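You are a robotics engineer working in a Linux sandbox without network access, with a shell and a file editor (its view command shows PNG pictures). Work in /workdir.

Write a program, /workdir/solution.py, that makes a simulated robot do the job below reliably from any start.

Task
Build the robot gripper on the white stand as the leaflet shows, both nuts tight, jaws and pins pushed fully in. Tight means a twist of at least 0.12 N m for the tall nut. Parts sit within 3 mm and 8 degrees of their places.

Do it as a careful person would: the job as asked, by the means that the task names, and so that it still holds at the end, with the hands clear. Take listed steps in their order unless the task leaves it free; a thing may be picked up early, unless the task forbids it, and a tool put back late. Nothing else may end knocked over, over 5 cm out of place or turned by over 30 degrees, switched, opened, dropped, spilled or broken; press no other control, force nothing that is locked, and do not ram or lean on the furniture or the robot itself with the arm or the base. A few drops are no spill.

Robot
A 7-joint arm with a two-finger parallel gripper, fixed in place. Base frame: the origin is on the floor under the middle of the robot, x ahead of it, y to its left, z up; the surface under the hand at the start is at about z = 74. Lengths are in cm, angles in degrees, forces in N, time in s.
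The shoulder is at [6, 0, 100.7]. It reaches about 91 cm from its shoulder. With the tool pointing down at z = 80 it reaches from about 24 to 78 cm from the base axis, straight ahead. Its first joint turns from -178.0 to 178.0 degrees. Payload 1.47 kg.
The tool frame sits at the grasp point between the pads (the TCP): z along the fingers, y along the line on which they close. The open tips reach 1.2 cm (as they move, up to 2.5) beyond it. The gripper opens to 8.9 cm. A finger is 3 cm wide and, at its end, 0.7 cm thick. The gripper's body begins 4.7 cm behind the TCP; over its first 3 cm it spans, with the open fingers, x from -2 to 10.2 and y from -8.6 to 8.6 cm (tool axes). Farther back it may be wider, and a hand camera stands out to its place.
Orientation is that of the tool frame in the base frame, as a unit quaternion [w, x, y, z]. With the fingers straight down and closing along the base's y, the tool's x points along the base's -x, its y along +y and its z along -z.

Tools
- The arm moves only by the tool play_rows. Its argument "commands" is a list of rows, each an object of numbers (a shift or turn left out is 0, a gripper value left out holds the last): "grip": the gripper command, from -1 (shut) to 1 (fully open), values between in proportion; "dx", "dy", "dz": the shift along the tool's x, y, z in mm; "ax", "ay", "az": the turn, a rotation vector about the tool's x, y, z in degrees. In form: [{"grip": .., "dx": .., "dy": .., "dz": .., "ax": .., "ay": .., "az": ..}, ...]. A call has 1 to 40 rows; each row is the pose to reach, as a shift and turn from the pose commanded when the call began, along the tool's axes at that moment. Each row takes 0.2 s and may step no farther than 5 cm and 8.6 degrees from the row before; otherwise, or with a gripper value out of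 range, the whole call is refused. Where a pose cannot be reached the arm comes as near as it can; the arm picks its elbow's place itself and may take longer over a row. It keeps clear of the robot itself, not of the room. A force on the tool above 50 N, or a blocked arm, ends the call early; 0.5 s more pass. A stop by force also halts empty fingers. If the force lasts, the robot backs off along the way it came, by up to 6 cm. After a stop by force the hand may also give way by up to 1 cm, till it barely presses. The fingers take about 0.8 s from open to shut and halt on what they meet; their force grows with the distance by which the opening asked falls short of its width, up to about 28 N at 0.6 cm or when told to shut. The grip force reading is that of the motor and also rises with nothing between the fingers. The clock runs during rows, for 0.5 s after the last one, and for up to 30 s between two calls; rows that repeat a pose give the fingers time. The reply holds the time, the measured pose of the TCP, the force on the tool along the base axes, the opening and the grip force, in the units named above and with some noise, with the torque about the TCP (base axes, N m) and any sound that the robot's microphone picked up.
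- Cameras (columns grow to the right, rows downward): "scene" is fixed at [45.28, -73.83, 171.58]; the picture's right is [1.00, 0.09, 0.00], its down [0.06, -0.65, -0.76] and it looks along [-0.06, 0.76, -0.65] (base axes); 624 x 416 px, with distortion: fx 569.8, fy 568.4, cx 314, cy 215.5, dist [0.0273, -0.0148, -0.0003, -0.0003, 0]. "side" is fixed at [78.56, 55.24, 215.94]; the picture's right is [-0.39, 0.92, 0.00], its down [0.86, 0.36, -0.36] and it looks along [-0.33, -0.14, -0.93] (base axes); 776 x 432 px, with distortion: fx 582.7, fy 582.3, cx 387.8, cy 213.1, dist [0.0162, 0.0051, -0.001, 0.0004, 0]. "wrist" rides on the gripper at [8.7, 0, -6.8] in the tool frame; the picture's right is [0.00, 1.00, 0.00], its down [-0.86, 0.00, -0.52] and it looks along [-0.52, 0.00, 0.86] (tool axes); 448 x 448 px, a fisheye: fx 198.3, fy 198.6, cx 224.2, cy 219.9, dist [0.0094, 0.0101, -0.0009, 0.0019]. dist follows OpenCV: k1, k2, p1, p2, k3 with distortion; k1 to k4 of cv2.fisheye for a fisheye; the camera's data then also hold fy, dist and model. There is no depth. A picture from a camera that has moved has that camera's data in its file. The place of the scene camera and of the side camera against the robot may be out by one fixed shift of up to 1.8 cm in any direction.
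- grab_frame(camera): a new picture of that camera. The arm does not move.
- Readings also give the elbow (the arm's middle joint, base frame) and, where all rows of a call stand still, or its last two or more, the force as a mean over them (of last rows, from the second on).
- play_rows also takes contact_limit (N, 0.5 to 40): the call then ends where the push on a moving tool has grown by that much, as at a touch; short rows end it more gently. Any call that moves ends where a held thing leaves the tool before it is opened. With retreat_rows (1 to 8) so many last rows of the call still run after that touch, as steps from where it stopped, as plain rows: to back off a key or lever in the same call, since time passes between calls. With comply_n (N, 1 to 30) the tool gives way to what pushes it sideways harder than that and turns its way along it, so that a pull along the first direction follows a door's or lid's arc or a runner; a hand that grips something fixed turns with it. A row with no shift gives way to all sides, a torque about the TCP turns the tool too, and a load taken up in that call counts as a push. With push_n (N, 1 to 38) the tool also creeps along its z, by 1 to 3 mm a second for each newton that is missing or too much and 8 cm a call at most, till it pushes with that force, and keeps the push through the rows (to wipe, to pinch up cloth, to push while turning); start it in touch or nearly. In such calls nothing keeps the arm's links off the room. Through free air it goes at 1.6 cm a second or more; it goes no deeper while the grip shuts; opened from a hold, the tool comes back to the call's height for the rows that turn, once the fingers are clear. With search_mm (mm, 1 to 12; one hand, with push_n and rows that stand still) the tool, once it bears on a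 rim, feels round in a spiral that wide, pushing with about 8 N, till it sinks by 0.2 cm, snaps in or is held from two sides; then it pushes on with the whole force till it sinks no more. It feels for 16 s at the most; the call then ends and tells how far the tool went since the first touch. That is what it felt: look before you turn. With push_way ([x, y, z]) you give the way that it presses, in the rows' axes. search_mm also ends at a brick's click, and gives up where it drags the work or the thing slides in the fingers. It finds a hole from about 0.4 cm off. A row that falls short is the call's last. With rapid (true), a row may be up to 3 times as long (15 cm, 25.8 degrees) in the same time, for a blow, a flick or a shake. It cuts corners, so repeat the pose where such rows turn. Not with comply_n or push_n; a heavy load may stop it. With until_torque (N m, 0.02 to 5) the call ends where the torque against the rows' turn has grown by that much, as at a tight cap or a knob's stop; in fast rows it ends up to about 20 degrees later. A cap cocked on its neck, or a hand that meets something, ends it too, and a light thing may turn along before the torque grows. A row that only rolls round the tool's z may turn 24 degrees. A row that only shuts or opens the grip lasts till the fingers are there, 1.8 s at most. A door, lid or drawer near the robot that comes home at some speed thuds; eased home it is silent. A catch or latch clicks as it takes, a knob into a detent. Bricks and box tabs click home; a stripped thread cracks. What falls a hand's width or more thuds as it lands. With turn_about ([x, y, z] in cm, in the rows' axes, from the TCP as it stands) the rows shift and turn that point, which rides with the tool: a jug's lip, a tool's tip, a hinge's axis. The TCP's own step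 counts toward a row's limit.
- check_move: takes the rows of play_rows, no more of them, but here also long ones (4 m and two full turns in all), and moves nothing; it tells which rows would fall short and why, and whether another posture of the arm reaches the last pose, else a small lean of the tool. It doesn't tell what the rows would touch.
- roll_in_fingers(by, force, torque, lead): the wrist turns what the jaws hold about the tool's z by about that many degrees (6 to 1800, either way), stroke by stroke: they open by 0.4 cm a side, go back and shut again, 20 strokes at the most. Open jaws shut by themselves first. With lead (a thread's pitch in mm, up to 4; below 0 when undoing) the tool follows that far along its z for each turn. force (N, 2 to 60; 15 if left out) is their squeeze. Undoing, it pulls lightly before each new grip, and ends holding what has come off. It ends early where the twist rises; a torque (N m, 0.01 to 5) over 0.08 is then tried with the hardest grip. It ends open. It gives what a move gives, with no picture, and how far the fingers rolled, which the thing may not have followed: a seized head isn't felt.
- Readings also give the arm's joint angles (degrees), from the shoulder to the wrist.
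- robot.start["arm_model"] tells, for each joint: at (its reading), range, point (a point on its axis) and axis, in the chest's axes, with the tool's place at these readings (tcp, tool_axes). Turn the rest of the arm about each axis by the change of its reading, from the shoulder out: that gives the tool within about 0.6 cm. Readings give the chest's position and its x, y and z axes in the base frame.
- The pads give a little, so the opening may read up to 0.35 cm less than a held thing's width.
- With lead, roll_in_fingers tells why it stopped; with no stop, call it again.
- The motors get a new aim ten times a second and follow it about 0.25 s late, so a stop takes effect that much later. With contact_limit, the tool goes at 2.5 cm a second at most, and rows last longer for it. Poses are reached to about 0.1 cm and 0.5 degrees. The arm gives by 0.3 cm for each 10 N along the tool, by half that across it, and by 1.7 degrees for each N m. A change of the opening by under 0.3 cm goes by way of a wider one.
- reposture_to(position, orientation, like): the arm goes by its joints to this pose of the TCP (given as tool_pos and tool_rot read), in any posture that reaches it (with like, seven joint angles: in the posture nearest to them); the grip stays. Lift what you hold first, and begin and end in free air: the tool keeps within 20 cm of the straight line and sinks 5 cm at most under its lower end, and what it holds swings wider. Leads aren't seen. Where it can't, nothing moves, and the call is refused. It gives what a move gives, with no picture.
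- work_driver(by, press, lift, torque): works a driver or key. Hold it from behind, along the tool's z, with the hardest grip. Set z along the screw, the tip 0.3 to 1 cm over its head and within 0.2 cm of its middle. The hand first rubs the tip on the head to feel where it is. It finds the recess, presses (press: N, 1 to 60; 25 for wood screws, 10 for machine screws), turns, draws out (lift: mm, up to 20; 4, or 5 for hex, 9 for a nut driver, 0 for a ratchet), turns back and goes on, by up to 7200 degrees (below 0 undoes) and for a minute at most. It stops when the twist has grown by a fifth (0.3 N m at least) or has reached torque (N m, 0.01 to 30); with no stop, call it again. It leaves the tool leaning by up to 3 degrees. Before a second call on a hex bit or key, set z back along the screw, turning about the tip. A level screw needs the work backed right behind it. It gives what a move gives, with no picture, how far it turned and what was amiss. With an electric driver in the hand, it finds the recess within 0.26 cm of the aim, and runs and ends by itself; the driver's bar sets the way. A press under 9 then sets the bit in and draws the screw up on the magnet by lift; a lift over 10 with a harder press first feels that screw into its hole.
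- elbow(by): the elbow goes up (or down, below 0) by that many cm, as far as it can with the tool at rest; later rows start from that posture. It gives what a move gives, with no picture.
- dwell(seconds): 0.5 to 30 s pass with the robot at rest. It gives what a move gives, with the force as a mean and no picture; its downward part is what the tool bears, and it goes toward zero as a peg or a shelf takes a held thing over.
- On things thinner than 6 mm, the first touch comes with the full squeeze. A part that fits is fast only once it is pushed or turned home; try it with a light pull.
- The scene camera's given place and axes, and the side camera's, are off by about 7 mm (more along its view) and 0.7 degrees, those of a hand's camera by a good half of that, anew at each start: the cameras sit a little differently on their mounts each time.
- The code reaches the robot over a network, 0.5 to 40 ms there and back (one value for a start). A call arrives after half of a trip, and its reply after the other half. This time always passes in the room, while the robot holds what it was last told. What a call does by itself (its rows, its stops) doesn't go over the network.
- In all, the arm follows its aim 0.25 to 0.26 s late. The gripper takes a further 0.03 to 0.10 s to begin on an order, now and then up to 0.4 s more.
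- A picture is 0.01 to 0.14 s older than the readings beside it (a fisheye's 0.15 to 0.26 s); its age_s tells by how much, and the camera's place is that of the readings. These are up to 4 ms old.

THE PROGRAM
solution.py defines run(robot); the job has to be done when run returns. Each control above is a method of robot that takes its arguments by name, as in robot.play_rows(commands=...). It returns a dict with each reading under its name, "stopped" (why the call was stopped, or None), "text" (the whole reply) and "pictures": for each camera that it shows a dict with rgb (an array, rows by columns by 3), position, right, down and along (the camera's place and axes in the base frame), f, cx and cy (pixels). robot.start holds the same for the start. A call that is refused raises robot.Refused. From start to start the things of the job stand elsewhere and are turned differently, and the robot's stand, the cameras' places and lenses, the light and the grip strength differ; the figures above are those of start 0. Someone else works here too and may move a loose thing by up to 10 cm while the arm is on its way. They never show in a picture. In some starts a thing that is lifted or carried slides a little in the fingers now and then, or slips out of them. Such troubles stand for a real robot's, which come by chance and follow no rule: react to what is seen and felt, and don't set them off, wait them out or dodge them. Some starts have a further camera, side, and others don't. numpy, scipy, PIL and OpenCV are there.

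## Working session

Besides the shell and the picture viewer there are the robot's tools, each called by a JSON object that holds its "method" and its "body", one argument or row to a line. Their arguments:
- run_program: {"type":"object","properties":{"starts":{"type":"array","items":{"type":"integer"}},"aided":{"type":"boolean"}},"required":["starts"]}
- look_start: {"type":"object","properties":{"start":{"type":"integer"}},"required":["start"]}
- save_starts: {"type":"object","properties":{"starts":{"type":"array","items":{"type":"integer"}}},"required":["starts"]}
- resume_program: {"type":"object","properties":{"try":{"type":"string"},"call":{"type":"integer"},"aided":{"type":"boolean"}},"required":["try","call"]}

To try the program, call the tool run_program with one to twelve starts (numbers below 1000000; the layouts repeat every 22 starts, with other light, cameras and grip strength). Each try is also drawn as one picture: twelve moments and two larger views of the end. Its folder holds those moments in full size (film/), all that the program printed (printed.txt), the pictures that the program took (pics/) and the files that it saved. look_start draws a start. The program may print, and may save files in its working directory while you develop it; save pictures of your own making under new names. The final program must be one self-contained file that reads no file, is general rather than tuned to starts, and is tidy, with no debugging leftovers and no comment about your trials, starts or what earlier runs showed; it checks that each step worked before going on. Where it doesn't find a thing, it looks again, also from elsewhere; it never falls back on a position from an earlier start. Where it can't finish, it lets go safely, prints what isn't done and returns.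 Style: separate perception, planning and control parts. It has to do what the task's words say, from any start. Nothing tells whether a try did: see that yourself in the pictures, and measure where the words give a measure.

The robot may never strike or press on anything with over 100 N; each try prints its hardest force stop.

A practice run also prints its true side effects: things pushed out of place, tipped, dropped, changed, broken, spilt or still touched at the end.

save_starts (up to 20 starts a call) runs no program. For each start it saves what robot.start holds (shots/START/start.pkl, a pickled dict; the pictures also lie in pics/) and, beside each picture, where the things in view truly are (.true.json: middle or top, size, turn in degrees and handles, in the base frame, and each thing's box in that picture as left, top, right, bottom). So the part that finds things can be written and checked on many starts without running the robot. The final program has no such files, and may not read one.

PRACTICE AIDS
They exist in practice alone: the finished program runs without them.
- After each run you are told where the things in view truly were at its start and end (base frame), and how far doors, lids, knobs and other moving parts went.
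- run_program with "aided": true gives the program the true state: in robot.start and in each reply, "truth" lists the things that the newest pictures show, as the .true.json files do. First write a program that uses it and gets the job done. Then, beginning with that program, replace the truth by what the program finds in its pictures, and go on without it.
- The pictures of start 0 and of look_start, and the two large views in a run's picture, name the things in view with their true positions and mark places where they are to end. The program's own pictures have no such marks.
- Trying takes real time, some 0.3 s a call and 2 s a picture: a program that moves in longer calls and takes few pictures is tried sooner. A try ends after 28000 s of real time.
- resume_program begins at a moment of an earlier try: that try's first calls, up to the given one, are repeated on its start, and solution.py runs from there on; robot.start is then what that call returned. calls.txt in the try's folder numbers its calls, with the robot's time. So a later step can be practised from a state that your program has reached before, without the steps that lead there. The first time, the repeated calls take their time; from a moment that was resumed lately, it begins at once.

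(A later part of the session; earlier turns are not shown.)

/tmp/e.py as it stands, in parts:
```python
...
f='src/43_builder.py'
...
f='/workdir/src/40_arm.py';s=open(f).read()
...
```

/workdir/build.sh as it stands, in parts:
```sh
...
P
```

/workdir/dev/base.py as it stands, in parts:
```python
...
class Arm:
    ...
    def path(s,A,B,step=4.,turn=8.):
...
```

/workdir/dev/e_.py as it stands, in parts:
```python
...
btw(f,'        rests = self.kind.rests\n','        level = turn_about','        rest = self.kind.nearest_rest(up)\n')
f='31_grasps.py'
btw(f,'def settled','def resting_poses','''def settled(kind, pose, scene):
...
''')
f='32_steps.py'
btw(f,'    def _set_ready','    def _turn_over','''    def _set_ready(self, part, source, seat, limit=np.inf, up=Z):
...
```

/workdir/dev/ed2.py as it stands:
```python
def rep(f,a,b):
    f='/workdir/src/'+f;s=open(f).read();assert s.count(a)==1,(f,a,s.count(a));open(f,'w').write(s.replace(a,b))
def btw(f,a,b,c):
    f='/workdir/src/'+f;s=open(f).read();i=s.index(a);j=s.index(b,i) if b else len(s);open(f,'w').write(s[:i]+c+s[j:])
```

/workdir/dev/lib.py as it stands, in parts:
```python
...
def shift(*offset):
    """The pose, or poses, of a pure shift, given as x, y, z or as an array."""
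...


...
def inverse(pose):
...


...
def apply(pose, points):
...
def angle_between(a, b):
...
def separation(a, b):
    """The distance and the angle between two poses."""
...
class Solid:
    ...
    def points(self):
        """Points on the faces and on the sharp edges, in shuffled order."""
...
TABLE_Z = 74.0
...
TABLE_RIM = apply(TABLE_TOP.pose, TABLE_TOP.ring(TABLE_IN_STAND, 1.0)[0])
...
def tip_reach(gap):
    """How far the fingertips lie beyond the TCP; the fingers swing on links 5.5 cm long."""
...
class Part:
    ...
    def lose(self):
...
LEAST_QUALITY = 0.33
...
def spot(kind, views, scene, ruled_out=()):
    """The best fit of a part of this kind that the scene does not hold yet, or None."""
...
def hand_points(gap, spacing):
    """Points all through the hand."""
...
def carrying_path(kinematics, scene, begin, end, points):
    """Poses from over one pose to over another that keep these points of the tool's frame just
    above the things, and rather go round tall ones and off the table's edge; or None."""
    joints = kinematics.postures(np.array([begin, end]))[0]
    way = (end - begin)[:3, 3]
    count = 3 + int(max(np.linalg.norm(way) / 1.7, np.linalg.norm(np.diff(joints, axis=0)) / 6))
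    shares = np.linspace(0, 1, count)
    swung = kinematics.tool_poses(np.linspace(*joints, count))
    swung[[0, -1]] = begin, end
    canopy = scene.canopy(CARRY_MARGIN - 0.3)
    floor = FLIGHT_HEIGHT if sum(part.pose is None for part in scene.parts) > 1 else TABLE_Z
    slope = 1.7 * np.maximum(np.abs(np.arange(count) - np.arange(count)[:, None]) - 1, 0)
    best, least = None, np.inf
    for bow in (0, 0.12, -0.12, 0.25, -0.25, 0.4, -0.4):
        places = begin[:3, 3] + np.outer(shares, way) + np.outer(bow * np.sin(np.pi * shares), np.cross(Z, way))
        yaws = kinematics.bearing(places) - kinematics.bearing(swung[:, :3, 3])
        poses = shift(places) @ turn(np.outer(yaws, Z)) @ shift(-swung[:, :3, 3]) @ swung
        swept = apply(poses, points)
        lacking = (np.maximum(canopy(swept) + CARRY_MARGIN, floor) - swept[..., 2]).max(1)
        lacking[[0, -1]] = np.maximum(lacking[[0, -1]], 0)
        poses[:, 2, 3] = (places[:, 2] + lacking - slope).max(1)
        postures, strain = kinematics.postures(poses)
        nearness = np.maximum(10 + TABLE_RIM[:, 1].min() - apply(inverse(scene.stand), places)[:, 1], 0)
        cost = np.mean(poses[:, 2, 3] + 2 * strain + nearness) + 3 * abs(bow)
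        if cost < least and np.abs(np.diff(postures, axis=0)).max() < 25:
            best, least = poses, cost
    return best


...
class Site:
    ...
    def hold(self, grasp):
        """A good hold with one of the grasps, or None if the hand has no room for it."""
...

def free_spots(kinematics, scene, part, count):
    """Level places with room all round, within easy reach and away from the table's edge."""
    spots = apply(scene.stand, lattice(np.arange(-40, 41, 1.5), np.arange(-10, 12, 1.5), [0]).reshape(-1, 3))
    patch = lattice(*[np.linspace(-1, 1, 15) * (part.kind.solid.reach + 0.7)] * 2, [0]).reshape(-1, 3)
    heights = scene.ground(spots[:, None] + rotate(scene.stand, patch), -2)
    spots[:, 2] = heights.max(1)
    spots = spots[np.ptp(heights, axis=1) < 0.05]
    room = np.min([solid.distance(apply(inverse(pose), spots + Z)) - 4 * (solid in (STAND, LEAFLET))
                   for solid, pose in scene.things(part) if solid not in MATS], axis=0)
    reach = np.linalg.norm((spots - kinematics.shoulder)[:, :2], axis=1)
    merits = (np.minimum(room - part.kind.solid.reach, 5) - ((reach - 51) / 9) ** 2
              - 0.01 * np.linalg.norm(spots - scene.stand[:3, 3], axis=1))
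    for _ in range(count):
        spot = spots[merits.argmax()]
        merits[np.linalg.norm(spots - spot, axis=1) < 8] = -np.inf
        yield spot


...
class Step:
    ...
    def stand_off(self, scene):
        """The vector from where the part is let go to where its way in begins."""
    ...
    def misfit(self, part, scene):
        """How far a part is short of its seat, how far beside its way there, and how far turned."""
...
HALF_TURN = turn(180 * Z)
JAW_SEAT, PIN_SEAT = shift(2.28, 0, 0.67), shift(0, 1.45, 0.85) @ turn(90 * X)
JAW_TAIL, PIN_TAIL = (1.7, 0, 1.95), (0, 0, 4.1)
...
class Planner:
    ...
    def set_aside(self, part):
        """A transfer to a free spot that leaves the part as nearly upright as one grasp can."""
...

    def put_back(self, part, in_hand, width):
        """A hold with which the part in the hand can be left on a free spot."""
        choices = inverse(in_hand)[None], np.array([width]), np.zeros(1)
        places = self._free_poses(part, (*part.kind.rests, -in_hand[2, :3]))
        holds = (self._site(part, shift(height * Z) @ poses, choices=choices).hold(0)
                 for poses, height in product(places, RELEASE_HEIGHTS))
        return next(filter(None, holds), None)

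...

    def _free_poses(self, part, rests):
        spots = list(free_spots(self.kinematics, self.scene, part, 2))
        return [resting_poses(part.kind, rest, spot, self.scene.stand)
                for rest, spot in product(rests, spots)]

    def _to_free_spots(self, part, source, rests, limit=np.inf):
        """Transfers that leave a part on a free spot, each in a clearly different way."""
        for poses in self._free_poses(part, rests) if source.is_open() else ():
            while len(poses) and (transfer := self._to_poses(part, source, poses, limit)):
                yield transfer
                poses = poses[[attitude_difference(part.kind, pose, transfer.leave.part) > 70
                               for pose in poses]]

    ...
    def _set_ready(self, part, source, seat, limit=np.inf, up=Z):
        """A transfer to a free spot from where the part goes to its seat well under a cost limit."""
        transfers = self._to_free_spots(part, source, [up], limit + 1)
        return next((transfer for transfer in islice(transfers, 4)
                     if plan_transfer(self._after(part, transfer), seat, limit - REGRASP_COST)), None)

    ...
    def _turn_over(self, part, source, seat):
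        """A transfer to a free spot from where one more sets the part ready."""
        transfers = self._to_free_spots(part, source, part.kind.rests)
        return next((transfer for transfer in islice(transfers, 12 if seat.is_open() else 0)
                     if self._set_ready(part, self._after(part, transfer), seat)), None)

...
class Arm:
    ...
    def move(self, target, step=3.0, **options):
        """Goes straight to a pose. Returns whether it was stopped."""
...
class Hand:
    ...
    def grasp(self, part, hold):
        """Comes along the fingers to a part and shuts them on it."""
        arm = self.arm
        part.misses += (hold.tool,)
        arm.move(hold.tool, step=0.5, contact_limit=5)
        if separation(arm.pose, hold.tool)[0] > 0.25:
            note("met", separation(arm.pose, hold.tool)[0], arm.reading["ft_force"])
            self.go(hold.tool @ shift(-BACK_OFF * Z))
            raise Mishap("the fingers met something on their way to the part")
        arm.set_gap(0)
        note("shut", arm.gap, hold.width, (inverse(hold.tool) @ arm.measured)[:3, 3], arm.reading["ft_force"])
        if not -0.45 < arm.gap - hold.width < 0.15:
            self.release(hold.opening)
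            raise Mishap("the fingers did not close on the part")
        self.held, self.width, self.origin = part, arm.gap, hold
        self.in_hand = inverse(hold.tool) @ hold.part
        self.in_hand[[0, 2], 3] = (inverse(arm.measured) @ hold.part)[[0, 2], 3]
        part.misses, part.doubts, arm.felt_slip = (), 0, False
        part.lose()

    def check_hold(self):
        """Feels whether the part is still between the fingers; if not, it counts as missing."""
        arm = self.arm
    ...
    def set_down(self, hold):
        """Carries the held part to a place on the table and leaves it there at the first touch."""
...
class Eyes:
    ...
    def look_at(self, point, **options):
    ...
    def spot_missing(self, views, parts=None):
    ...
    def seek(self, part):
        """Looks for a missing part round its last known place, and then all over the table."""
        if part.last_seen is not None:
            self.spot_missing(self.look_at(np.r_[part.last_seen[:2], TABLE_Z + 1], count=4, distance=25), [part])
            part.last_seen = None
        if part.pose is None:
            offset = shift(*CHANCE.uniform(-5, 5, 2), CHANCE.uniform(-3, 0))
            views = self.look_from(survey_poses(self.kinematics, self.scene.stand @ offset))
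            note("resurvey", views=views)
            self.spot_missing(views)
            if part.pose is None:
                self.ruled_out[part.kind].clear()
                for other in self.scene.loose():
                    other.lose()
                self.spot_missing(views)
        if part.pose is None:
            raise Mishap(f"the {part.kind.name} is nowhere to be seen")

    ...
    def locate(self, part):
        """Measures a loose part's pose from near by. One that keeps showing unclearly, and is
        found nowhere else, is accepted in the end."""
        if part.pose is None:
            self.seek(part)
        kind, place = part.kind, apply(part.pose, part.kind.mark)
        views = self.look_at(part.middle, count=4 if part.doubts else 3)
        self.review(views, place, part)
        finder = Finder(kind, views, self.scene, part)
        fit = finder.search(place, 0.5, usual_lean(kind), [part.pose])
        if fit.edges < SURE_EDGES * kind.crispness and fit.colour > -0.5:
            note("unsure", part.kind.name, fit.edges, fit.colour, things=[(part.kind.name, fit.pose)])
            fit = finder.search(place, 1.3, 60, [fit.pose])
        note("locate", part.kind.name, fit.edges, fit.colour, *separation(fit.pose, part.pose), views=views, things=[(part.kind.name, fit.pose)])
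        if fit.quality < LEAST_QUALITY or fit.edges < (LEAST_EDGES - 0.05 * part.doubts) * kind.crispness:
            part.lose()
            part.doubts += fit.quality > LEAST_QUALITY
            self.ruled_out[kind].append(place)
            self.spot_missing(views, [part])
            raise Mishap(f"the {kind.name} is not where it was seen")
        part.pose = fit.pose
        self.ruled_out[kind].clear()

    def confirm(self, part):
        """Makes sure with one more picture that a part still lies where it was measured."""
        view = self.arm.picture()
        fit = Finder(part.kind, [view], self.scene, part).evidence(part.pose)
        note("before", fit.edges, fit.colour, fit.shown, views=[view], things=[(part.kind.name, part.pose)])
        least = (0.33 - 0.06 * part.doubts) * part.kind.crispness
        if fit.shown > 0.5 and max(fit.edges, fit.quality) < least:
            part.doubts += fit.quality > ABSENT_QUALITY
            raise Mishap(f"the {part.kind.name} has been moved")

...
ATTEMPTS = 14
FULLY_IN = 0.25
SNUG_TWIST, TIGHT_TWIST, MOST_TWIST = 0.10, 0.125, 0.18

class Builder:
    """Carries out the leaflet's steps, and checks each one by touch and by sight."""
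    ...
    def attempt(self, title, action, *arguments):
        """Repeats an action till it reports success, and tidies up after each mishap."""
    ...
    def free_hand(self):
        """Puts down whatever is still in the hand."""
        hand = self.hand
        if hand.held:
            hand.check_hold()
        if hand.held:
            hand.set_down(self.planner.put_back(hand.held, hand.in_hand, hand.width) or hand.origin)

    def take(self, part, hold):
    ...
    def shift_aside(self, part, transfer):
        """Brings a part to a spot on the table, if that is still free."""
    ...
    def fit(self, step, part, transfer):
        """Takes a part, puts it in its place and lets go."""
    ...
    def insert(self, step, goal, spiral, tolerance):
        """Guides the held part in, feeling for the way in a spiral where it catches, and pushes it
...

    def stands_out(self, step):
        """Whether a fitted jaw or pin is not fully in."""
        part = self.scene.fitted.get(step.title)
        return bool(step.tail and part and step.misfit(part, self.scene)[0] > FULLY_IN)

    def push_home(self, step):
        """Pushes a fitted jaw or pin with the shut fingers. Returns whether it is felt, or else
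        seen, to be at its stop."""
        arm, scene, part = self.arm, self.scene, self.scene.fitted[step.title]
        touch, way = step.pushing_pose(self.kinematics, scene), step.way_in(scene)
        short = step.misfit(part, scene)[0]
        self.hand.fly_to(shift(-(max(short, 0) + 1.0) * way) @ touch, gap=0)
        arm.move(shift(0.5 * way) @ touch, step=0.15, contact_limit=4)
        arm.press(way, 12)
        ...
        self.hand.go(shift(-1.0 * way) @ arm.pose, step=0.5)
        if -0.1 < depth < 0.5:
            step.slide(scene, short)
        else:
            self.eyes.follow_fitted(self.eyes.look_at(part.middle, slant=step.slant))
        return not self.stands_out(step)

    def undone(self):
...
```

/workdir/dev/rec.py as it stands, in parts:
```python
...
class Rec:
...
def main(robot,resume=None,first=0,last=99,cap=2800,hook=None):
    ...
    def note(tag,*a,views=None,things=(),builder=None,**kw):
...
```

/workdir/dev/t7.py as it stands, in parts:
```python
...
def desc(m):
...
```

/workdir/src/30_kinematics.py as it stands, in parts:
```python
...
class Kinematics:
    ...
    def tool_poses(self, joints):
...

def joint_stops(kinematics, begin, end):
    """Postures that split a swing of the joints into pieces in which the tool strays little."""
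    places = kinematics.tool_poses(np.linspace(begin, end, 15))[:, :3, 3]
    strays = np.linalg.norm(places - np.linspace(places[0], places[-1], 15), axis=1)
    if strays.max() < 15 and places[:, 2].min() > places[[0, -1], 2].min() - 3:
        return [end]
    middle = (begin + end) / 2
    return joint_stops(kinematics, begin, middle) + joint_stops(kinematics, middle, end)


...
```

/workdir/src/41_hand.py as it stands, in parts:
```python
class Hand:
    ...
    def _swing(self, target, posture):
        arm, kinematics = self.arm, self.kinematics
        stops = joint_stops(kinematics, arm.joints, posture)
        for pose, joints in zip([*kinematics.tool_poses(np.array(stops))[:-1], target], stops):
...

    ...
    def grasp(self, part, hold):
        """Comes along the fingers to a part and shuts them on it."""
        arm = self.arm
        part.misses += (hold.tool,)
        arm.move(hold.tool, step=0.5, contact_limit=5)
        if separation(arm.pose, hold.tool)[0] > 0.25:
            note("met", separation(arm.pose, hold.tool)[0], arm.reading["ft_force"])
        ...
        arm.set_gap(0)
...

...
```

```bash
cd /workdir/dev; cp lib.py lib_v1.py; python3 - <<'P'
from ed2 import *
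rep('30_kinematics.py','''        nearness = np.maximum(10 + TABLE_RIM[:, 1].min() - apply(inverse(scene.stand), places)[:, 1], 0)
        cost = np.mean(poses[:, 2, 3] + 2 * strain + nearness) + 3 * abs(bow)
''','''        falls = apply(poses, points)[..., 2].min(1) - TABLE_Z
        inland = apply(inverse(scene.stand), places)[:, 1] - TABLE_RIM[:, 1].min()
        hazards = 3 + falls + 2 * strain + 300 * np.exp(-inland / (1 + 0.5 * falls))
        cost = hazards[1:] @ (0.3 + separation(poses[:-1], poses[1:])[0])
''')
rep('30_kinematics.py','''    above the things, and rather go round tall ones and off the table's edge; or None."""''',
'''    above the things, on a way where a fall would do the least harm; or None."""''')
rep('31_grasps.py','''def free_spots(kinematics, scene, part, count):
    """Level places with room all round, within easy reach and away from the table's edge."""''',
'''def free_spots(kinematics, scene, part, origin, count):
    """Level places with room all round, within easy reach and away from the table's edge, that
    lie near a part's way from its origin to the stand."""''')
rep('31_grasps.py','''    merits = (np.minimum(room - part.kind.solid.reach, 5) - ((reach - 51) / 9) ** 2
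              - 0.01 * np.linalg.norm(spots - scene.stand[:3, 3], axis=1))
''','''    ways = np.linspace(origin, spots, 20) - scene.stand[:3, 3]
    past_stand = np.linalg.norm(ways[5:, :, :2], axis=-1).min(0) < 7
    carried = np.linalg.norm(spots - origin, axis=1) + np.linalg.norm(ways[-1], axis=1)
    merits = (np.minimum(room - part.kind.solid.reach, 4) - ((reach - 51) / 9) ** 2
              - 0.04 * carried - 1.5 * past_stand)
''')
rep('32_steps.py','''    def put_back(self, part, in_hand, width):
        """A hold with which the part in the hand can be left on a free spot."""
        choices = inverse(in_hand)[None], np.array([width]), np.zeros(1)
        places = self._free_poses(part, (*part.kind.rests, -in_hand[2, :3]))''','''    def put_back(self, part, tool, in_hand, width):
        """A hold with which the part in the hand can be left on a free spot."""
        choices = inverse(in_hand)[None], np.array([width]), np.zeros(1)
        places = self._free_poses(part, tool[:3, 3], (*part.kind.rests, -in_hand[2, :3]))''')
rep('32_steps.py','''    def _free_poses(self, part, rests):
        spots = list(free_spots(self.kinematics, self.scene, part, 2))''','''    def _free_poses(self, part, origin, rests):
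        spots = list(free_spots(self.kinematics, self.scene, part, origin, 3))''')
rep('32_steps.py','self._free_poses(part, rests) if','self._free_poses(part, part.middle, rests) if')
rep('32_steps.py','islice(transfers, 4)','islice(transfers, 6)')
rep('32_steps.py','islice(transfers, 12 if','islice(transfers, 18 if')
rep('32_steps.py','shift(2.28, 0, 0.67)','shift(2.3, 0, 0.67)')
rep('43_builder.py','''            hand.set_down(self.planner.put_back(hand.held, hand.in_hand, hand.width) or hand.origin)''',
'''            hold = self.planner.put_back(hand.held, self.arm.pose, hand.in_hand, hand.width)
            hand.set_down(hold or hand.origin)''')
rep('43_builder.py','''FULLY_IN = 0.25
''','''FULLY_IN, CLEARLY_OUT = 0.23, 0.38
''')
rep('43_builder.py','''    def stands_out(self, step):
        """Whether a fitted jaw or pin is not fully in."""
        part = self.scene.fitted.get(step.title)
        return bool(step.tail and part and step.misfit(part, self.scene)[0] > FULLY_IN)''','''    def stands_out(self, step, allowed=CLEARLY_OUT):
        """Whether a fitted jaw or pin is not fully in."""
        part = self.scene.fitted.get(step.title)
        return bool(step.tail and part and step.misfit(part, self.scene)[0] > allowed)''')
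rep('43_builder.py','''        if -0.1 < depth < 0.5:''','''        if 0.03 < depth < 0.5:''')
rep('43_builder.py','''        return not self.stands_out(step)
''','''        return not self.stands_out(step, FULLY_IN)
''')
rep('42_eyes.py','''        if part.last_seen is not None:
            self.spot_missing(self.look_at(np.r_[part.last_seen[:2], TABLE_Z + 1], count=4, distance=25), [part])
            part.last_seen = None
''','''        if part.last_seen is not None:
            place, part.last_seen = np.r_[part.last_seen[:2], TABLE_Z + 1], None
            self.spot_missing(self.look_at(place, count=4, distance=25), [part])
''')
rep('42_eyes.py','''        kind, place = part.kind, apply(part.pose, part.kind.mark)
        views = self.look_at(part.middle, count=4 if part.doubts else 3)
''','''        kind, place = part.kind, apply(part.pose, part.kind.mark)
        try:
            views = self.look_at(part.middle, count=4 if part.doubts else 3)
        except Mishap:
            self.rule_out(part)
            raise
''')
rep('42_eyes.py','''            part.lose()
            part.doubts += fit.quality > LEAST_QUALITY
            self.ruled_out[kind].append(place)
''','''            part.doubts += fit.quality > LEAST_QUALITY
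            self.rule_out(part)
''')
rep('42_eyes.py','''    def confirm(self, part):''','''    def rule_out(self, part):
        """Takes a part's sighting for a false one, so that it is sought elsewhere."""
        self.ruled_out[part.kind].append(apply(part.pose, part.kind.mark))
        part.lose()

    def confirm(self, part):''')
P
cd ..; ./build.sh; cat dev/t7.py dev/probe.py
```

```text
"""planner stress test: a part lies anyhow anywhere; simulate moves"""
from rec import *
import sys,glob
rng=np.random.default_rng(int(sys.argv[1]));runs=sorted(glob.glob('/workdir/runs/015_start*'))
S={}
for d in runs:
    r=d.split('/')[-1]
    if os.path.exists(f'/tmp/st_{r}.pkl'):S[r]=pickle.load(open(f'/tmp/st_{r}.pkl','rb'));continue
    S[r]={}
    for n in inotes(r):
        if n['tag']=='STEP':S[r].setdefault(n['a'][0],(n['kin'],n['state']))
    pickle.dump(S[r],open(f'/tmp/st_{r}.pkl','wb'))
def desc(m):
    t=m.transfer
    return f"{'' if m.final else '*'}{m.part.kind.name[:3]} c{t.cost:.1f} w{t.take.width:.1f} l{angle_between(t.take.tool[:3,2],-Z):.0f}/{angle_between(t.leave.tool[:3,2],-Z):.0f}"
T0=time.time();cnt=0;steps=list(map(int,sys.argv[3].split(',')))
while time.time()-T0<float(sys.argv[2]):
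    r=rng.choice(list(S));i=rng.choice(steps)
    if i not in S[r]:continue
    K,st=S[r][i];sc=scene_of(st);P=Planner(K,sc);step=STEPS[i];p=P.part_for(step);ri=rng.integers(len(p.kind.rests));rest=p.kind.rests[ri]
    if ri==0 and len(p.kind.rests)>1:continue
    xy=rng.uniform((-45,-17),(45,14)) if rng.random()<.5 else rng.uniform(-14,14,2)
    spot=apply(sc.stand,np.r_[xy,0.]);reach=np.linalg.norm((spot-K.shoulder)[:2])
    if reach>77:continue
    T=settled(p.kind,shift(spot)@turn(rng.uniform(0,360)*Z)@turn(swing(rest,Z))@shift(-p.kind.solid.middle),sc)
    pts=apply(T,p.kind.solid.points)
    if np.ptp(sc.skyline(p)(pts))>.05 or pts[:,2].min()>75.2 or (sc.skyline(p)(pts)>pts[:,2].min()+.1).any():continue
    p.pose=T;out=[];t=time.time();cnt+=1;ok=False
    for k in range(6):
        m=P.next_move(step,p)
        if m is None:out.append('NONE');break
        out.append(desc(m))
        if m.final:ok=True;break
        m.part.pose=settled(m.part.kind,m.transfer.leave.part,sc)
    print('ok ' if ok else 'BAD',r[-2:],step.kind,rest.round(1),xy.round(0),round(reach),' | '.join(out),f'{time.time()-t:.0f}s',flush=True)
    if not ok:pickle.dump((r,i,T),open(f'/tmp/bad_{sys.argv[1]}_{cnt}.pkl','wb'))
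import rec,lib,os,pickle,numpy as np
from lib import *
def setup(robot,run,first):
    st=int(os.getcwd().split('start')[-1].split('_')[0])
    f=open(f'/workdir/runs/{run}_start{st}/notes.pkl','rb')
    while True:
        d=pickle.load(f)
        if d['tag']=='STEP' and d['a'][0]==first:break
    R=rec.Rec(robot);lib.note=lambda *a,**k:None
    b=Builder(Arm(R),d['kin'],rec.scene_of(d['state']));b.arm.camera_error,b.arm.grey=d['state']['E'],d['state']['grey']
    return R,b
def nut(robot,plan):
    R,b=setup(robot,'012',7);arm=b.arm;log=open('log.txt','w')
    seat=STEPS[7].seat_in(b.scene)
    def P(*a):print(f't{R.clock:.0f}',*[f'{x:.2f}' if isinstance(x,float) else x for x in a],file=log,flush=True)
    def yaw():
        R.grab_frame(camera='wrist');c=[x for x in R.truth or () if x['name']=='tall nut']
        return (c[0]['yaw'],c[0]['centre'][2]) if c else None
    def at(h):
        T=arm.pose.copy();T[:3,3]=seat[:3,3]+(h+tip_reach(1.6))*Z
        T[:3,:3]=frame(np.cross(T[:3,1],-Z),-Z,T[:3,3])[:3,:3] if 0 else T[:3,:3]
        return T
    def stroke(limit,h=1.8,ang=60,pace=8,**kw):
        if arm.joints[6]>170-ang-10:arm.move(arm.pose@turn(-170*Z))
        arm.move(at(h));arm.set_gap(0);f0=arm.reading['ft_force'];g=arm.gap;T0=arm.pose
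        s=arm.play(line(arm.pose,arm.pose@turn(ang*Z),1.0,pace),until_torque=limit,**kw)
        r=arm.reading;a=rotation_vector(inverse(T0)@arm.measured)[2]
        arm.set_gap(2.4)
        P('lim',limit,'h',h,'pace',pace,kw,'turned',round(a),'tq',float(np.array(r['torque'])@arm.pose[:3,2]),'f0',f0,'f1',r['ft_force'],'gap',g,r['grip_force'],'yaw',yaw(),(r['stopped'] or '')[:90],r.get('heard') or '')
        return s
    P('start',yaw(),arm.measured[:3,3]-seat[:3,3],arm.joints)
    plan(stroke,P,arm,yaw,at)
```

```bash
cd /workdir/dev; python3 - <<'P'
s=open('t7.py').read()
s=s.replace("        out.append(desc(m))\n","""        out.append(desc(m)+' '+risk(K,sc,m,step))
""").replace("T0=time.time();cnt=0","""import lib_v1
def risk(K,sc,m,step):
    t=m.transfer;pose=m.part.pose;m.part.pose=None
    pts=np.vstack([hand_points(round(t.take.width),3.0),apply(inverse(t.take.tool)@t.take.part,m.part.kind.solid.points[:100])]);o=[]
    for f in(lib_v1.carrying_path,carrying_path):
        P=f(K,sc,shift(1.8*Z)@t.take.tool,shift(step.stand_off(sc) if m.final else 1.8*Z)@t.leave.tool,pts)
        if P is None:o.append('-');continue
        fall=apply(P,pts)[...,2].min(1)-74;L=apply(inverse(sc.stand),P[:,:3,3]);ds=separation(P[:-1],P[1:])[0]
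        o.append(f"{np.exp(-(L[1:,1]+20.5)/(1+.5*fall[1:]))@ds:.1f}")
    m.part.pose=pose
    return f"r{'>'.join(o)}"+('' if m.final else f" to{apply(inverse(sc.stand),t.leave.part[:3,3])[:2].round(0)}")
T0=time.time();cnt=0""")
open('t7.py','w').write(s)
P
(python3 t7.py 11 200 3,5,7,9,10,11,12,13,14,15,16 > /tmp/a.txt 2>&1 &  python3 t7.py 12 200 3,4,5,8,9,10,11,12,13,14,15,16 > /tmp/b.txt 2>&1; wait); cat /tmp/a.txt /tmp/b.txt | wc -l; grep -h -v "^ok" /tmp/a.txt /tmp/b.txt | head; head -32 /tmp/a.txt | tr -s ' ' | cut -c1-170
```

```text
67
ok 43 pad [1. 0. 0.] [26. 4.] 62 *pad c0.0 w2.2 l0/0 r0.0>0.0 to[17. -3.] | *pad c5.3 w2.2 l30/60 r0.0>0.0 to[17. -3.] | pad c0.1 w2.2 l0/0 r3.8>1.5 5s
ok 43 pin [-0. -0. -1.] [-8. 2.] 49 *pin c6.5 w1.4 l60/30 r0.0>0.0 to[-15. 4.] | pin c2.2 w1.4 l0/15 r1.5>1.4 11s
ok 39 pad [-1. -0. -0.] [-7. 8.] 56 *pad c0.2 w2.2 l0/0 r0.0>0.0 to[-16. 2.] | *pad c5.2 w2.2 l30/60 r0.0>0.0 to[-16. 3.] | pad c0.1 w2.2 l0/0 r2.2>1.1 8s
ok 40 finger [1. 0. 0.] [ -4. -14.] 28 *fin c5.9 w2.1 l30/60 r2.3>2.3 to[18. -1.] | fin c0.1 w2.1 l0/0 r0.9>0.7 1s
ok 34 pad [1. 0. 0.] [-29. -16.] 45 *pad c5.5 w2.2 l60/30 r0.3>0.3 to[-16. -4.] | pad c0.1 w2.2 l0/0 r1.4>1.4 1s
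ok 31 finger [0. 1. 0.] [ -9. -12.] 41 *fin c5.6 w2.2 l30/60 r0.1>0.1 to[-18. -6.] | fin c0.1 w2.1 l0/0 r0.8>0.8 1s
ok 32 pad [-0. -0. -1.] [ 27. -11.] 42 *pad c5.3 w2.2 l30/60 r0.3>0.3 to[18. 4.] | *pad c5.5 w2.2 l30/60 r0.0>0.0 to[17. 5.] | pad c0.1 w2.2 l0/0 r1.9>1.2 9s
ok 40 sensor [1. 0. 0.] [-0. 10.] 52 *sen c6.8 w1.5 l45/45 r0.1>0.1 to[17. -1.] | sen c0.7 w1.5 l0/0 r0.4>0.3 1s
ok 38 pin [-0. -0. -1.] [-13. -4.] 52 *pin c6.4 w1.4 l30/60 r0.1>0.1 to[-16. -4.] | pin c2.2 w1.4 l0/15 r1.6>1.5 3s
ok 42 finger [-1. -0. -0.3] [-23. -6.] 39 *fin c0.2 w2.1 l3/3 r0.0>0.0 to[-13. 7.] | fin c6.4 w2.1 l48/60 r0.3>0.3 64s
ok 39 pad [-1. -0. -0.] [ -0. -15.] 36 pad c6.5 w2.2 l30/60 r->- 2s
ok 34 pad [-1. -0. -0.] [-11. -12.] 42 *pad c6.8 w2.2 l60/30 r->- to[-16. -4.] | pad c0.1 w2.2 l0/0 r4.1>1.6 1s
ok 40 pad [-1. -0. -0.] [-12. 9.] 50 *pad c0.0 w2.2 l0/0 r0.0>0.0 to[-16. 9.] | *pad c6.2 w2.2 l60/30 r->- to[-16. 8.] | pad c0.1 w2.2 l0/0 r2.1>1.1 11s
ok 41 finger [-1. -0. -0.3] [6. 9.] 53 fin c6.5 w2.1 l48/60 r0.5>0.5 2s
ok 34 jaw [0. 1. 0.] [27. -4.] 57 *jaw c6.5 w3.4 l60/30 r0.1>0.1 to[17. 5.] | jaw c0.7 w2.2 l0/0 r0.2>0.2 3s
ok 41 finger [-0. -1. -0.] [-7. 13.] 55 *fin c5.8 w2.2 l30/60 r0.0>0.0 to[18. 0.] | fin c0.1 w2.1 l0/0 r0.8>0.6 1s
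ok 38 piston [ 0.9 0. -0.4] [ 4. 11.] 62 *pis c7.0 w3.2 l37/38 r0.0>0.0 to[-19. -2.] | pis c0.1 w1.2 l0/0 r0.5>0.4 2s
ok 41 pin [-0. -0. -1.] [ 8. -1.] 44 *pin c6.4 w1.4 l30/60 r0.1>0.1 to[19. -1.] | pin c2.2 w1.4 l0/15 r1.1>1.1 10s
ok 39 pad [-0. -1. -0.] [ 8. -0.] 52 pad c9.7 w2.0 l30/60 r->- 4s
ok 38 piston [ 0.9 0. -0.4] [-37. 2.] 70 *pis c9.3 w3.2 l26/53 r0.2>0.0 to[-19. -6.] | pis c0.1 w1.2 l0/0 r0.4>0.4 2s
ok 42 finger [1. 0. 0.] [-44. -15.] 45 *fin c5.3 w2.1 l45/45 r0.1>0.1 to[-35. 1.] | fin c0.1 w2.1 l0/0 r0.7>0.7 1s
ok 42 piston [ 0.9 0. -0.4] [44. -0.] 65 *pis c7.0 w3.2 l22/53 r0.0>0.0 to[30. -6.] | pis c0.1 w1.2 l0/0 r0.7>0.4 2s
ok 36 nut [1. 0. 0.] [-12. -13.] 38 *nut c11.6 w1.6 l33/60 r->- to[-21. -7.] | nut c0.1 w1.6 l0/0 r1.8>0.9 1s
ok 42 jaw [0. 1. 0.] [-13. -13.] 29 *jaw c6.7 w1.2 l60/30 r1.8>0.7 to[17. -1.] | jaw c0.7 w2.2 l0/0 r2.7>0.5 2s
ok 41 pad [-0. -0. -1.] [-4. 11.] 52 *pad c6.1 w2.0 l30/60 r0.0>0.0 to[-17. 8.] | *pad c6.2 w2.0 l30/60 r0.0>0.0 to[-16. 8.] | pad c0.1 w2.2 l0/0 r1.3>1.1 10s
ok 34 jaw [0. 1. 0.] [-31. 1.] 61 *jaw c6.6 w3.4 l30/60 r0.0>0.0 to[-17. -4.] | jaw c0.7 w2.2 l0/0 r0.2>0.2 1s
ok 31 jaw [0. 1. 0.] [ -1. -12.] 42 *jaw c7.7 w3.4 l60/30 r->- to[-17. -4.] | jaw c0.7 w2.2 l0/0 r0.2>0.2 2s
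ok 39 jaw [1. 0. 0.] [ -3. -10.] 39 *jaw c6.1 w2.2 l60/30 r->- to[-17. -4.] | jaw c0.6 w2.2 l0/0 r2.2>0.6 2s
ok 32 finger [1. 0. 0.] [ 1. 11.] 52 *fin c0.6 w2.1 l0/0 r0.0>0.0 to[20. 8.] | *fin c6.7 w2.1 l60/30 r->- to[18. 5.] | fin c0.1 w2.1 l0/0 r0.8>0.6 7s
ok 34 finger [-0. -1. -0.] [-16. -5.] 50 *fin c5.7 w2.2 l30/60 r0.0>0.0 to[-18. -5.] | fin c0.1 w2.1 l0/0 r0.7>0.7 1s
ok 31 pin [-0. -0. -1.] [ 7. 13.] 68 *pin c6.9 w1.4 l60/30 r0.0>0.0 to[-16. -1.] | pin c2.2 w1.4 l0/15 r1.4>1.4 5s
ok 32 pad [-0. -0. -1.] [ 9. 12.] 54 *pad c5.6 w2.2 l30/60 r0.0>0.0 to[18. 6.] | *pad c5.4 w2.2 l30/60 r0.0>0.0 to[17. 6.] | pad c0.1 w2.2 l0/0 r1.1>1.1 6s
```

```bash
cd /workdir/dev; python3 - <<'P'
from ed2 import *
rep('30_kinematics.py','''def joint_stops(kinematics, begin, end):
    """Postures that split a swing of the joints into pieces in which the tool strays little."""
    places = kinematics.tool_poses(np.linspace(begin, end, 15))[:, :3, 3]
    strays = np.linalg.norm(places - np.linspace(places[0], places[-1], 15), axis=1)
    if strays.max() < 15 and places[:, 2].min() > places[[0, -1], 2].min() - 3:
        return [end]
    middle = (begin + end) / 2
    return joint_stops(kinematics, begin, middle) + joint_stops(kinematics, middle, end)''','''def joint_stops(kinematics, begin, end, stride):
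    """Postures that split a swing of the joints into pieces in which the tool strays little and
    goes no farther than a stride."""
    places = kinematics.tool_poses(np.linspace(begin, end, 15))[:, :3, 3]
    strays = np.linalg.norm(places - np.linspace(places[0], places[-1], 15), axis=1)
    if (strays.max() < 15 and places[:, 2].min() > places[[0, -1], 2].min() - 3
            and np.linalg.norm(np.diff(places, axis=0), axis=1).sum() < stride):
        return [end]
    middle = (begin + end) / 2
    return joint_stops(kinematics, begin, middle, stride) + joint_stops(kinematics, middle, end, stride)''')
rep('41_hand.py','joint_stops(kinematics, arm.joints, posture)','joint_stops(kinematics, arm.joints, posture, 6 if self.held else np.inf)')
P
cd ..; ./build.sh; cat > solution.py <<'P'
import sys
sys.path.insert(0,'/workdir/dev')
import rec,lib,numpy as np
def build(b):
    p=next(p for p in b.scene.parts if p.kind.name=='gasket')
    def once():
        b.eyes.locate(p);t=b.planner.set_aside(p)
        tip=lib.apply(t.take.tool,lib.tip_reach(t.take.width)*lib.Z)[2]
        lib.note('plan',t.cost,t.take.width,t.take.opening,'tip',tip,'mid',p.middle[2],lib.angle_between(t.take.tool[:3,2],-lib.Z))
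        b.shift_aside(p,t);return True
    for i in range(6):b.attempt('g',once)
lib.Builder.build=build
def run(robot):
    rec.main(robot,cap=420)
P
```

```text
(no output)
```

{"method": "run_program", "body": {
  "starts": [1022,45,48,49],
  "aided": true
}}

```text
start 1022: the program ran to its end; ended at 421 s after 305 calls; force stops 0; side effects: none; picture: runs/019_start1022/film.png
truly, at the start (base frame, cm): adapter plate middle [48.4, 13.5, 75.3], turned -90.0 degrees; flat gasket middle [49.2, 20.9, 75.8], turned -90.0 degrees; gripper housing middle [36.9, 31.6, 76.6], turned 12.0 degrees; return spring middle [40.9, 7.6, 75.3], turned 5.0 degrees; gripper piston middle [56.8, 31.0, 76.5], turned 18.0 degrees; piston sensor middle [29.5, -4.2, 76.2], turned 132.0 degrees; jaw guide middle [37.6, -6.5, 75.5], turned 141.0 degrees; base jaw middle [34.8, 3.4, 76.0], turned 149.0 degrees; gripper finger middle [27.8, -38.1, 75.1], turned -135.0 degrees; locking pin middle [46.6, 5.4, 74.7], turned -60.0 degrees; finger pad middle [30.6, -24.0, 75.0], turned 63.0 degrees; base jaw middle [47.1, -50.4, 76.0], turned -52.0 degrees; gripper finger middle [50.2, -26.5, 77.9], turned 50.0 degrees; locking pin middle [60.3, -8.0, 74.7], turned -148.0 degrees; finger pad middle [40.7, -30.6, 75.8], turned 110.0 degrees; tall nut middle [45.3, -25.3, 76.1], turned -146.0 degrees
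truly, at the end (base frame, cm): adapter plate middle [48.4, 13.5, 75.3], turned -90.0 degrees; flat gasket middle [52.1, 33.7, 74.9], turned 124.0 degrees; gripper housing middle [36.9, 31.6, 76.6], turned 12.0 degrees; return spring middle [40.9, 7.6, 75.3], turned 5.0 degrees; gripper piston middle [56.8, 31.0, 76.5], turned 18.0 degrees; piston sensor middle [29.5, -4.2, 76.2], turned 132.0 degrees; jaw guide middle [37.6, -6.5, 75.5], turned 141.0 degrees; base jaw middle [34.8, 3.4, 76.0], turned 149.0 degrees; gripper finger middle [27.8, -38.1, 75.1], turned -135.0 degrees; locking pin middle [46.6, 5.4, 74.7], turned -60.0 degrees; finger pad middle [30.6, -24.0, 75.0], turned 63.0 degrees; base jaw middle [47.1, -50.4, 76.0], turned -52.0 degrees; gripper finger middle [50.2, -26.5, 77.9], turned 50.0 degrees; locking pin middle [60.3, -8.0, 74.7], turned -148.0 degrees; finger pad middle [40.7, -30.6, 75.8], turned 110.0 degrees; tall nut middle [45.3, -25.3, 76.1], turned -146.0 degrees

start 45: the program ran to its end; ended at 348 s after 267 calls; force stops 0; side effects: none; picture: runs/019_start45/film.png
truly, at the start (base frame, cm): adapter plate middle [50.0, 12.9, 75.5], turned -122.0 degrees; flat gasket middle [49.4, 27.6, 75.8], turned -95.0 degrees; gripper housing middle [33.5, 28.3, 76.0], turned 21.0 degrees; return spring middle [37.4, 14.0, 75.4], turned 61.0 degrees; gripper piston middle [30.9, 8.7, 75.7], turned -50.0 degrees; piston sensor middle [66.9, 35.9, 76.2], turned -94.0 degrees; jaw guide middle [43.1, -45.9, 75.0], turned -105.0 degrees; base jaw middle [59.4, -7.7, 76.0], turned 72.0 degrees; gripper finger middle [65.2, -31.9, 77.1], turned 1.0 degrees; locking pin middle [37.9, -20.7, 75.5], turned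 -150.0 degrees; finger pad middle [33.3, 3.4, 75.0], turned -76.0 degrees; base jaw middle [48.4, -28.2, 76.8], turned 73.0 degrees; gripper finger middle [53.2, -20.1, 77.9], turned 23.0 degrees; locking pin middle [61.9, 3.2, 74.7], turned 171.0 degrees; finger pad middle [61.7, -21.8, 75.0], turned 141.0 degrees; tall nut middle [55.0, 3.6, 75.3], turned -34.0 degrees
truly, at the end (base frame, cm): adapter plate middle [50.0, 12.9, 75.5], turned -122.0 degrees; flat gasket middle [49.1, 37.0, 74.9], turned -60.0 degrees; gripper housing middle [33.5, 28.3, 76.0], turned 21.0 degrees; return spring middle [37.4, 14.0, 75.4], turned 61.0 degrees; gripper piston middle [30.9, 8.7, 75.7], turned -50.0 degrees; piston sensor middle [66.9, 35.9, 76.2], turned -94.0 degrees; jaw guide middle [43.1, -45.9, 75.0], turned -105.0 degrees; base jaw middle [59.4, -7.7, 76.0], turned 72.0 degrees; gripper finger middle [65.2, -31.9, 77.1], turned 1.0 degrees; locking pin middle [37.9, -20.7, 75.5], turned -150.0 degrees; finger pad middle [33.3, 3.4, 75.0], turned -76.0 degrees; base jaw middle [48.4, -28.2, 76.8], turned 73.0 degrees; gripper finger middle [53.2, -20.1, 77.9], turned 23.0 degrees; locking pin middle [61.9, 3.2, 74.7], turned 171.0 degrees; finger pad middle [61.7, -21.8, 75.0], turned 141.0 degrees; tall nut middle [55.0, 3.6, 75.3], turned -34.0 degrees

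start 48: the program ran to its end; ended at 420 s after 308 calls; force stops 0; side effects: none; picture: runs/019_start48/film.png
truly, at the start (base frame, cm): adapter plate middle [29.0, 36.9, 75.0], turned 47.0 degrees; flat gasket middle [26.3, 58.3, 75.8], turned -39.0 degrees; gripper housing middle [18.0, 63.1, 76.6], turned 138.0 degrees; return spring middle [33.4, 68.0, 74.8], turned -53.0 degrees; gripper piston middle [26.8, 48.1, 76.5], turned 29.0 degrees; piston sensor middle [47.3, 50.9, 76.2], turned -4.0 degrees; jaw guide middle [77.9, 27.9, 75.0], turned 54.0 degrees; base jaw middle [32.3, 29.9, 76.0], turned -122.0 degrees; gripper finger middle [46.0, 11.1, 77.1], turned 172.0 degrees; locking pin middle [34.8, 43.7, 74.7], turned -68.0 degrees; finger pad middle [59.6, 1.5, 75.8], turned 51.0 degrees; base jaw middle [45.1, 26.5, 76.8], turned 156.0 degrees; gripper finger middle [51.8, 4.3, 77.1], turned 105.0 degrees; locking pin middle [56.6, 22.7, 75.5], turned -85.0 degrees; finger pad middle [73.4, 13.0, 75.4], turned 78.0 degrees; tall nut middle [62.6, 12.6, 76.1], turned 159.0 degrees
truly, at the end (base frame, cm): adapter plate middle [29.0, 36.9, 75.0], turned 47.0 degrees; flat gasket middle [32.9, 52.7, 74.9], turned 165.0 degrees; gripper housing middle [18.0, 63.1, 76.6], turned 138.0 degrees; return spring middle [33.4, 68.0, 74.8], turned -53.0 degrees; gripper piston middle [26.8, 48.1, 76.5], turned 29.0 degrees; piston sensor middle [47.3, 50.9, 76.2], turned -4.0 degrees; jaw guide middle [77.9, 27.9, 75.0], turned 54.0 degrees; base jaw middle [32.3, 29.9, 76.0], turned -122.0 degrees; gripper finger middle [46.0, 11.1, 77.1], turned 172.0 degrees; locking pin middle [34.8, 43.7, 74.7], turned -68.0 degrees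; finger pad middle [59.6, 1.5, 75.8], turned 51.0 degrees; base jaw middle [45.1, 26.5, 76.8], turned 156.0 degrees; gripper finger middle [51.8, 4.3, 77.1], turned 105.0 degrees; locking pin middle [56.6, 22.7, 75.5], turned -85.0 degrees; finger pad middle [73.4, 13.0, 75.4], turned 78.0 degrees; tall nut middle [62.6, 12.6, 76.1], turned 159.0 degrees

start 49: the program ran to its end; ended at 422 s after 329 calls; force stops 0; side effects: none; picture: runs/019_start49/film.png
truly, at the start (base frame, cm): adapter plate middle [37.3, 16.5, 74.5], turned 29.0 degrees; flat gasket middle [30.7, 48.4, 75.8], turned -45.0 degrees; gripper housing middle [16.9, 50.3, 76.6], turned -7.0 degrees; return spring middle [50.3, 19.5, 75.4], turned -44.0 degrees; gripper piston middle [35.8, 44.0, 76.5], turned 163.0 degrees; piston sensor middle [58.1, 36.0, 76.2], turned -44.0 degrees; jaw guide middle [66.0, 22.2, 75.7], turned 157.0 degrees; base jaw middle [32.8, 28.2, 76.4], turned -45.0 degrees; gripper finger middle [52.5, 38.9, 77.1], turned 154.0 degrees; locking pin middle [70.4, -1.5, 75.5], turned -21.0 degrees; finger pad middle [58.7, 31.1, 75.0], turned 10.0 degrees; base jaw middle [59.9, 13.8, 76.8], turned -173.0 degrees; gripper finger middle [84.3, 4.3, 75.0], turned 69.0 degrees; locking pin middle [66.6, -12.5, 74.7], turned -129.0 degrees; finger pad middle [83.0, -2.4, 75.0], turned 100.0 degrees; tall nut middle [58.9, -10.6, 75.3], turned 163.0 degrees
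truly, at the end (base frame, cm): adapter plate middle [37.3, 16.5, 74.5], turned 29.0 degrees; flat gasket middle [30.5, 37.5, 74.9], turned -45.0 degrees; gripper housing middle [16.9, 50.3, 76.6], turned -7.0 degrees; return spring middle [50.3, 19.5, 75.4], turned -44.0 degrees; gripper piston middle [35.8, 44.0, 76.5], turned 163.0 degrees; piston sensor middle [58.1, 36.0, 76.2], turned -44.0 degrees; jaw guide middle [66.0, 22.2, 75.7], turned 157.0 degrees; base jaw middle [32.8, 28.2, 76.4], turned -45.0 degrees; gripper finger middle [52.5, 38.9, 77.1], turned 154.0 degrees; locking pin middle [70.4, -1.5, 75.5], turned -21.0 degrees; finger pad middle [58.7, 31.1, 75.0], turned 10.0 degrees; base jaw middle [59.9, 13.8, 76.8], turned -173.0 degrees; gripper finger middle [84.3, 4.3, 75.0], turned 69.0 degrees; locking pin middle [66.6, -12.5, 74.7], turned -129.0 degrees; finger pad middle [83.0, -2.4, 75.0], turned 100.0 degrees; tall nut middle [58.9, -10.6, 75.3], turned 163.0 degrees
```

```bash
cd /workdir; for s in 1022 45 48 49; do echo == $s; grep -E " (plan|shut|MISHAP|met|CRASH) " runs/019_start$s/log.txt | cut -d' ' -f5- | tr -s ' ' | awk '/^plan/{printf "\n"} {printf "%s ; ", $0}' | cut -c1-190; echo; done
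```

```text
== 1022

plan 4.53 7.80 8.90 tip 76.05 mid 75.82 6.32 ; shut 7.81 7.80 [-0.07 -0.02 -0.06] [0.0, -0.6, 0.2] ; 
plan 3.67 4.80 6.10 tip 74.82 mid 74.92 0.00 ; shut 4.79 4.80 [-0.06 0.05 0.03] [-0.3, -0.6, 0.1] ; 
plan 3.64 4.80 6.10 tip 74.82 mid 74.92 0.00 ; shut 4.78 4.80 [ 0.04 -0.02 0.01] [-0.4, 0.7, 0.0] ; 
plan 3.64 4.80 6.10 tip 74.82 mid 74.92 0.00 ; shut 4.80 4.80 [ 0.08 -0.02 -0. ] [0.0, 1.1, 2.5] ; 
plan 3.64 4.80 6.10 tip 74.82 mid 74.92 0.00 ; shut 0.00 4.80 [-0.01 -0.13 -0.34] [0.6, 1.1, 1.3] ; MISHAP the fingers did not close on the part ; 
plan 4.70 4.80 6.10 tip 74.82 mid 74.92 0.00 ; shut 0.00 4.80 [ 0.02 -0.11 -0.34] [-1.2, 0.1, 6.3] ; MISHAP the fingers did not close on the part ; 
plan 4.73 4.80 6.10 tip 74.82 mid 74.92 0.00 ; shut 0.00 4.80 [ 0.08 -0.13 -0.35] [-2.2, 1.5, 6.9] ; MISHAP the fingers did not close on the part ; 
plan 6.48 7.80 8.90 tip 74.82 mid 74.92 0.00 ; shut 5.32 7.80 [ 0.02 0.16 -0.77] [-1.3, -1.0, 9.4] ; MISHAP the fingers did not close on the part ; MISHAP the gasket is not where it was seen
plan 5.41 4.80 6.10 tip 74.82 mid 74.92 0.00 ; 

== 45

plan 3.64 4.80 6.10 tip 75.69 mid 75.79 0.00 ; shut 0.01 4.80 [ 0.12 0.01 -0.36] [-1.5, -2.3, 8.0] ; MISHAP the fingers did not close on the part ; 
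plan 2.50 4.80 6.10 tip 75.39 mid 75.79 0.00 ; shut 4.83 4.80 [0.01 0.03 0.04] [-0.1, -0.4, 0.6] ; 
plan 3.64 4.80 6.10 tip 74.79 mid 74.89 0.00 ; shut 4.81 4.80 [ 0.04 -0.08 -0.02] [-0.5, -0.1, 2.4] ; 
plan 3.64 4.80 6.10 tip 74.79 mid 74.89 0.00 ; shut 4.80 4.80 [-0.04 0. -0.02] [-0.2, 1.1, 0.8] ; 
plan 3.64 4.80 6.10 tip 74.79 mid 74.89 0.00 ; shut 4.81 4.80 [ 0.05 0.08 -0.01] [0.2, 0.5, -0.3] ; 
plan 3.64 4.80 6.10 tip 74.79 mid 74.89 0.00 ; shut 4.82 4.80 [ 0.09 -0.01 -0.01] [-0.4, 0.3, 2.5] ; 
plan 3.64 4.80 6.10 tip 74.79 mid 74.89 0.00 ; shut 4.79 4.80 [ 0.01 0.01 -0.04] [-0.2, 0.0, 0.4] ; 

== 48

plan 3.64 4.80 6.10 tip 75.70 mid 75.80 0.00 ; shut 0.00 4.80 [ 0.09 -0.05 -0.37] [-0.8, -0.8, 5.6] ; MISHAP the fingers did not close on the part ; 
plan 2.65 4.80 6.10 tip 75.40 mid 75.80 0.00 ; shut 4.79 4.80 [-0.04 -0.02 0.01] [0.4, -0.2, -1.0] ; 
plan 3.64 4.80 6.10 tip 74.80 mid 74.90 0.00 ; shut 0.00 4.80 [ 0.01 0.11 -0.37] [0.3, -2.1, 7.7] ; MISHAP the fingers did not close on the part ; 
plan 4.73 4.80 6.10 tip 74.80 mid 74.90 0.00 ; shut 4.78 4.80 [-0.05 -0. -0.02] [0.8, 0.7, 0.2] ; 
plan 3.64 4.80 6.10 tip 74.80 mid 74.90 0.00 ; shut 0.00 4.80 [ 0.11 0. -0.37] [-0.8, -0.1, 5.9] ; MISHAP the fingers did not close on the part ; 
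plan 4.74 4.80 6.10 tip 74.80 mid 74.90 0.00 ; shut 0.00 4.80 [ 0.12 0.11 -0.36] [0.6, -1.2, 4.8] ; MISHAP the fingers did not close on the part ; 
plan 4.91 4.80 6.10 tip 74.80 mid 74.90 0.00 ; shut 0.00 4.80 [ 0.12 -0.03 -0.36] [-1.3, -0.1, 5.4] ; MISHAP the fingers did not close on the part ; 
plan 6.46 7.80 8.90 tip 74.80 mid 74.90 0.00 ; shut 7.82 7.80 [-0.02 -0.01 -0.11] [0.2, 0.4, 0.1] ; 
plan 3.67 4.80 6.10 tip 74.80 mid 74.90 0.00 ; shut 4.79 4.80 [ 0.06 -0.08 -0.02] [-0.4, -0.4, 3.1] ; 

== 49

plan 3.64 4.80 6.10 tip 75.71 mid 75.81 0.00 ; shut 4.80 4.80 [0. 0.03 0.03] [0.1, 0.1, 0.2] ; 
plan 3.64 4.80 6.10 tip 74.81 mid 74.91 0.00 ; shut 4.80 4.80 [-0.06 0.01 -0.01] [0.5, 0.5, 0.5] ; 
plan 3.64 4.80 6.10 tip 74.81 mid 74.91 0.00 ; shut 0.00 4.80 [-0.07 0.02 -0.35] [-0.9, -0.1, 7.4] ; MISHAP the fingers did not close on the part ; 
plan 4.66 4.80 6.10 tip 74.81 mid 74.91 0.00 ; shut 0.03 4.80 [ 0.19 0.02 -0.36] [-0.1, 0.4, 8.0] ; MISHAP the fingers did not close on the part ; 
plan 4.93 4.80 6.10 tip 74.81 mid 74.91 0.00 ; shut 4.79 4.80 [ 0.02 -0.02 0. ] [1.2, 0.0, 2.8] ; 
plan 3.64 4.80 6.10 tip 74.81 mid 74.91 0.00 ; shut 0.03 4.80 [-0.01 -0.08 -0.35] [0.7, -2.0, 8.5] ; MISHAP the fingers did not close on the part ; 
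plan 4.73 4.80 6.10 tip 74.81 mid 74.91 0.00 ; shut 0.00 4.80 [ 0.14 -0.08 -0.35] [-3.2, 0.2, 6.4] ; MISHAP the fingers did not close on the part ; 
plan 4.91 4.80 6.10 tip 74.81 mid 74.91 0.00 ; shut 4.80 4.80 [-0.08 -0.06 -0.01] [0.1, -0.8, 0.8] ; 
plan 3.64 4.80 6.10 tip 74.81 mid 74.91 0.00 ; shut 0.00 4.80 [ 0.09 0.05 -0.34] [-0.7, -1.0, 8.0] ; MISHAP the fingers did not close on the part ; 
plan 4.68 4.80 6.10 tip 74.81 mid 74.91 0.00 ; 
```

```bash
cd /workdir/dev; python3 - <<'P'
from ed2 import *
rep('41_hand.py','''        """Comes along the fingers to a part and shuts them on it."""
        arm = self.arm
        part.misses += (hold.tool,)
        arm.move(hold.tool, step=0.5, contact_limit=5)
        if separation(arm.pose, hold.tool)[0] > 0.25:''','''        """Comes along the fingers to a part and shuts them on it. At a thin part they go a little
        deeper, so that they brush along what it lies on."""
        arm = self.arm
        part.misses += (hold.tool,)
        thin = part.kind.solid.high[2] < 0.3
        arm.move(hold.tool @ shift(0.2 * thin * Z), step=0.5, contact_limit=5)
        if separation(arm.pose, hold.tool)[0] > 0.25:''')
P
cd ..; ./build.sh; sed -i 's/cap=420/cap=330/' solution.py
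```

```text
(no output)
```

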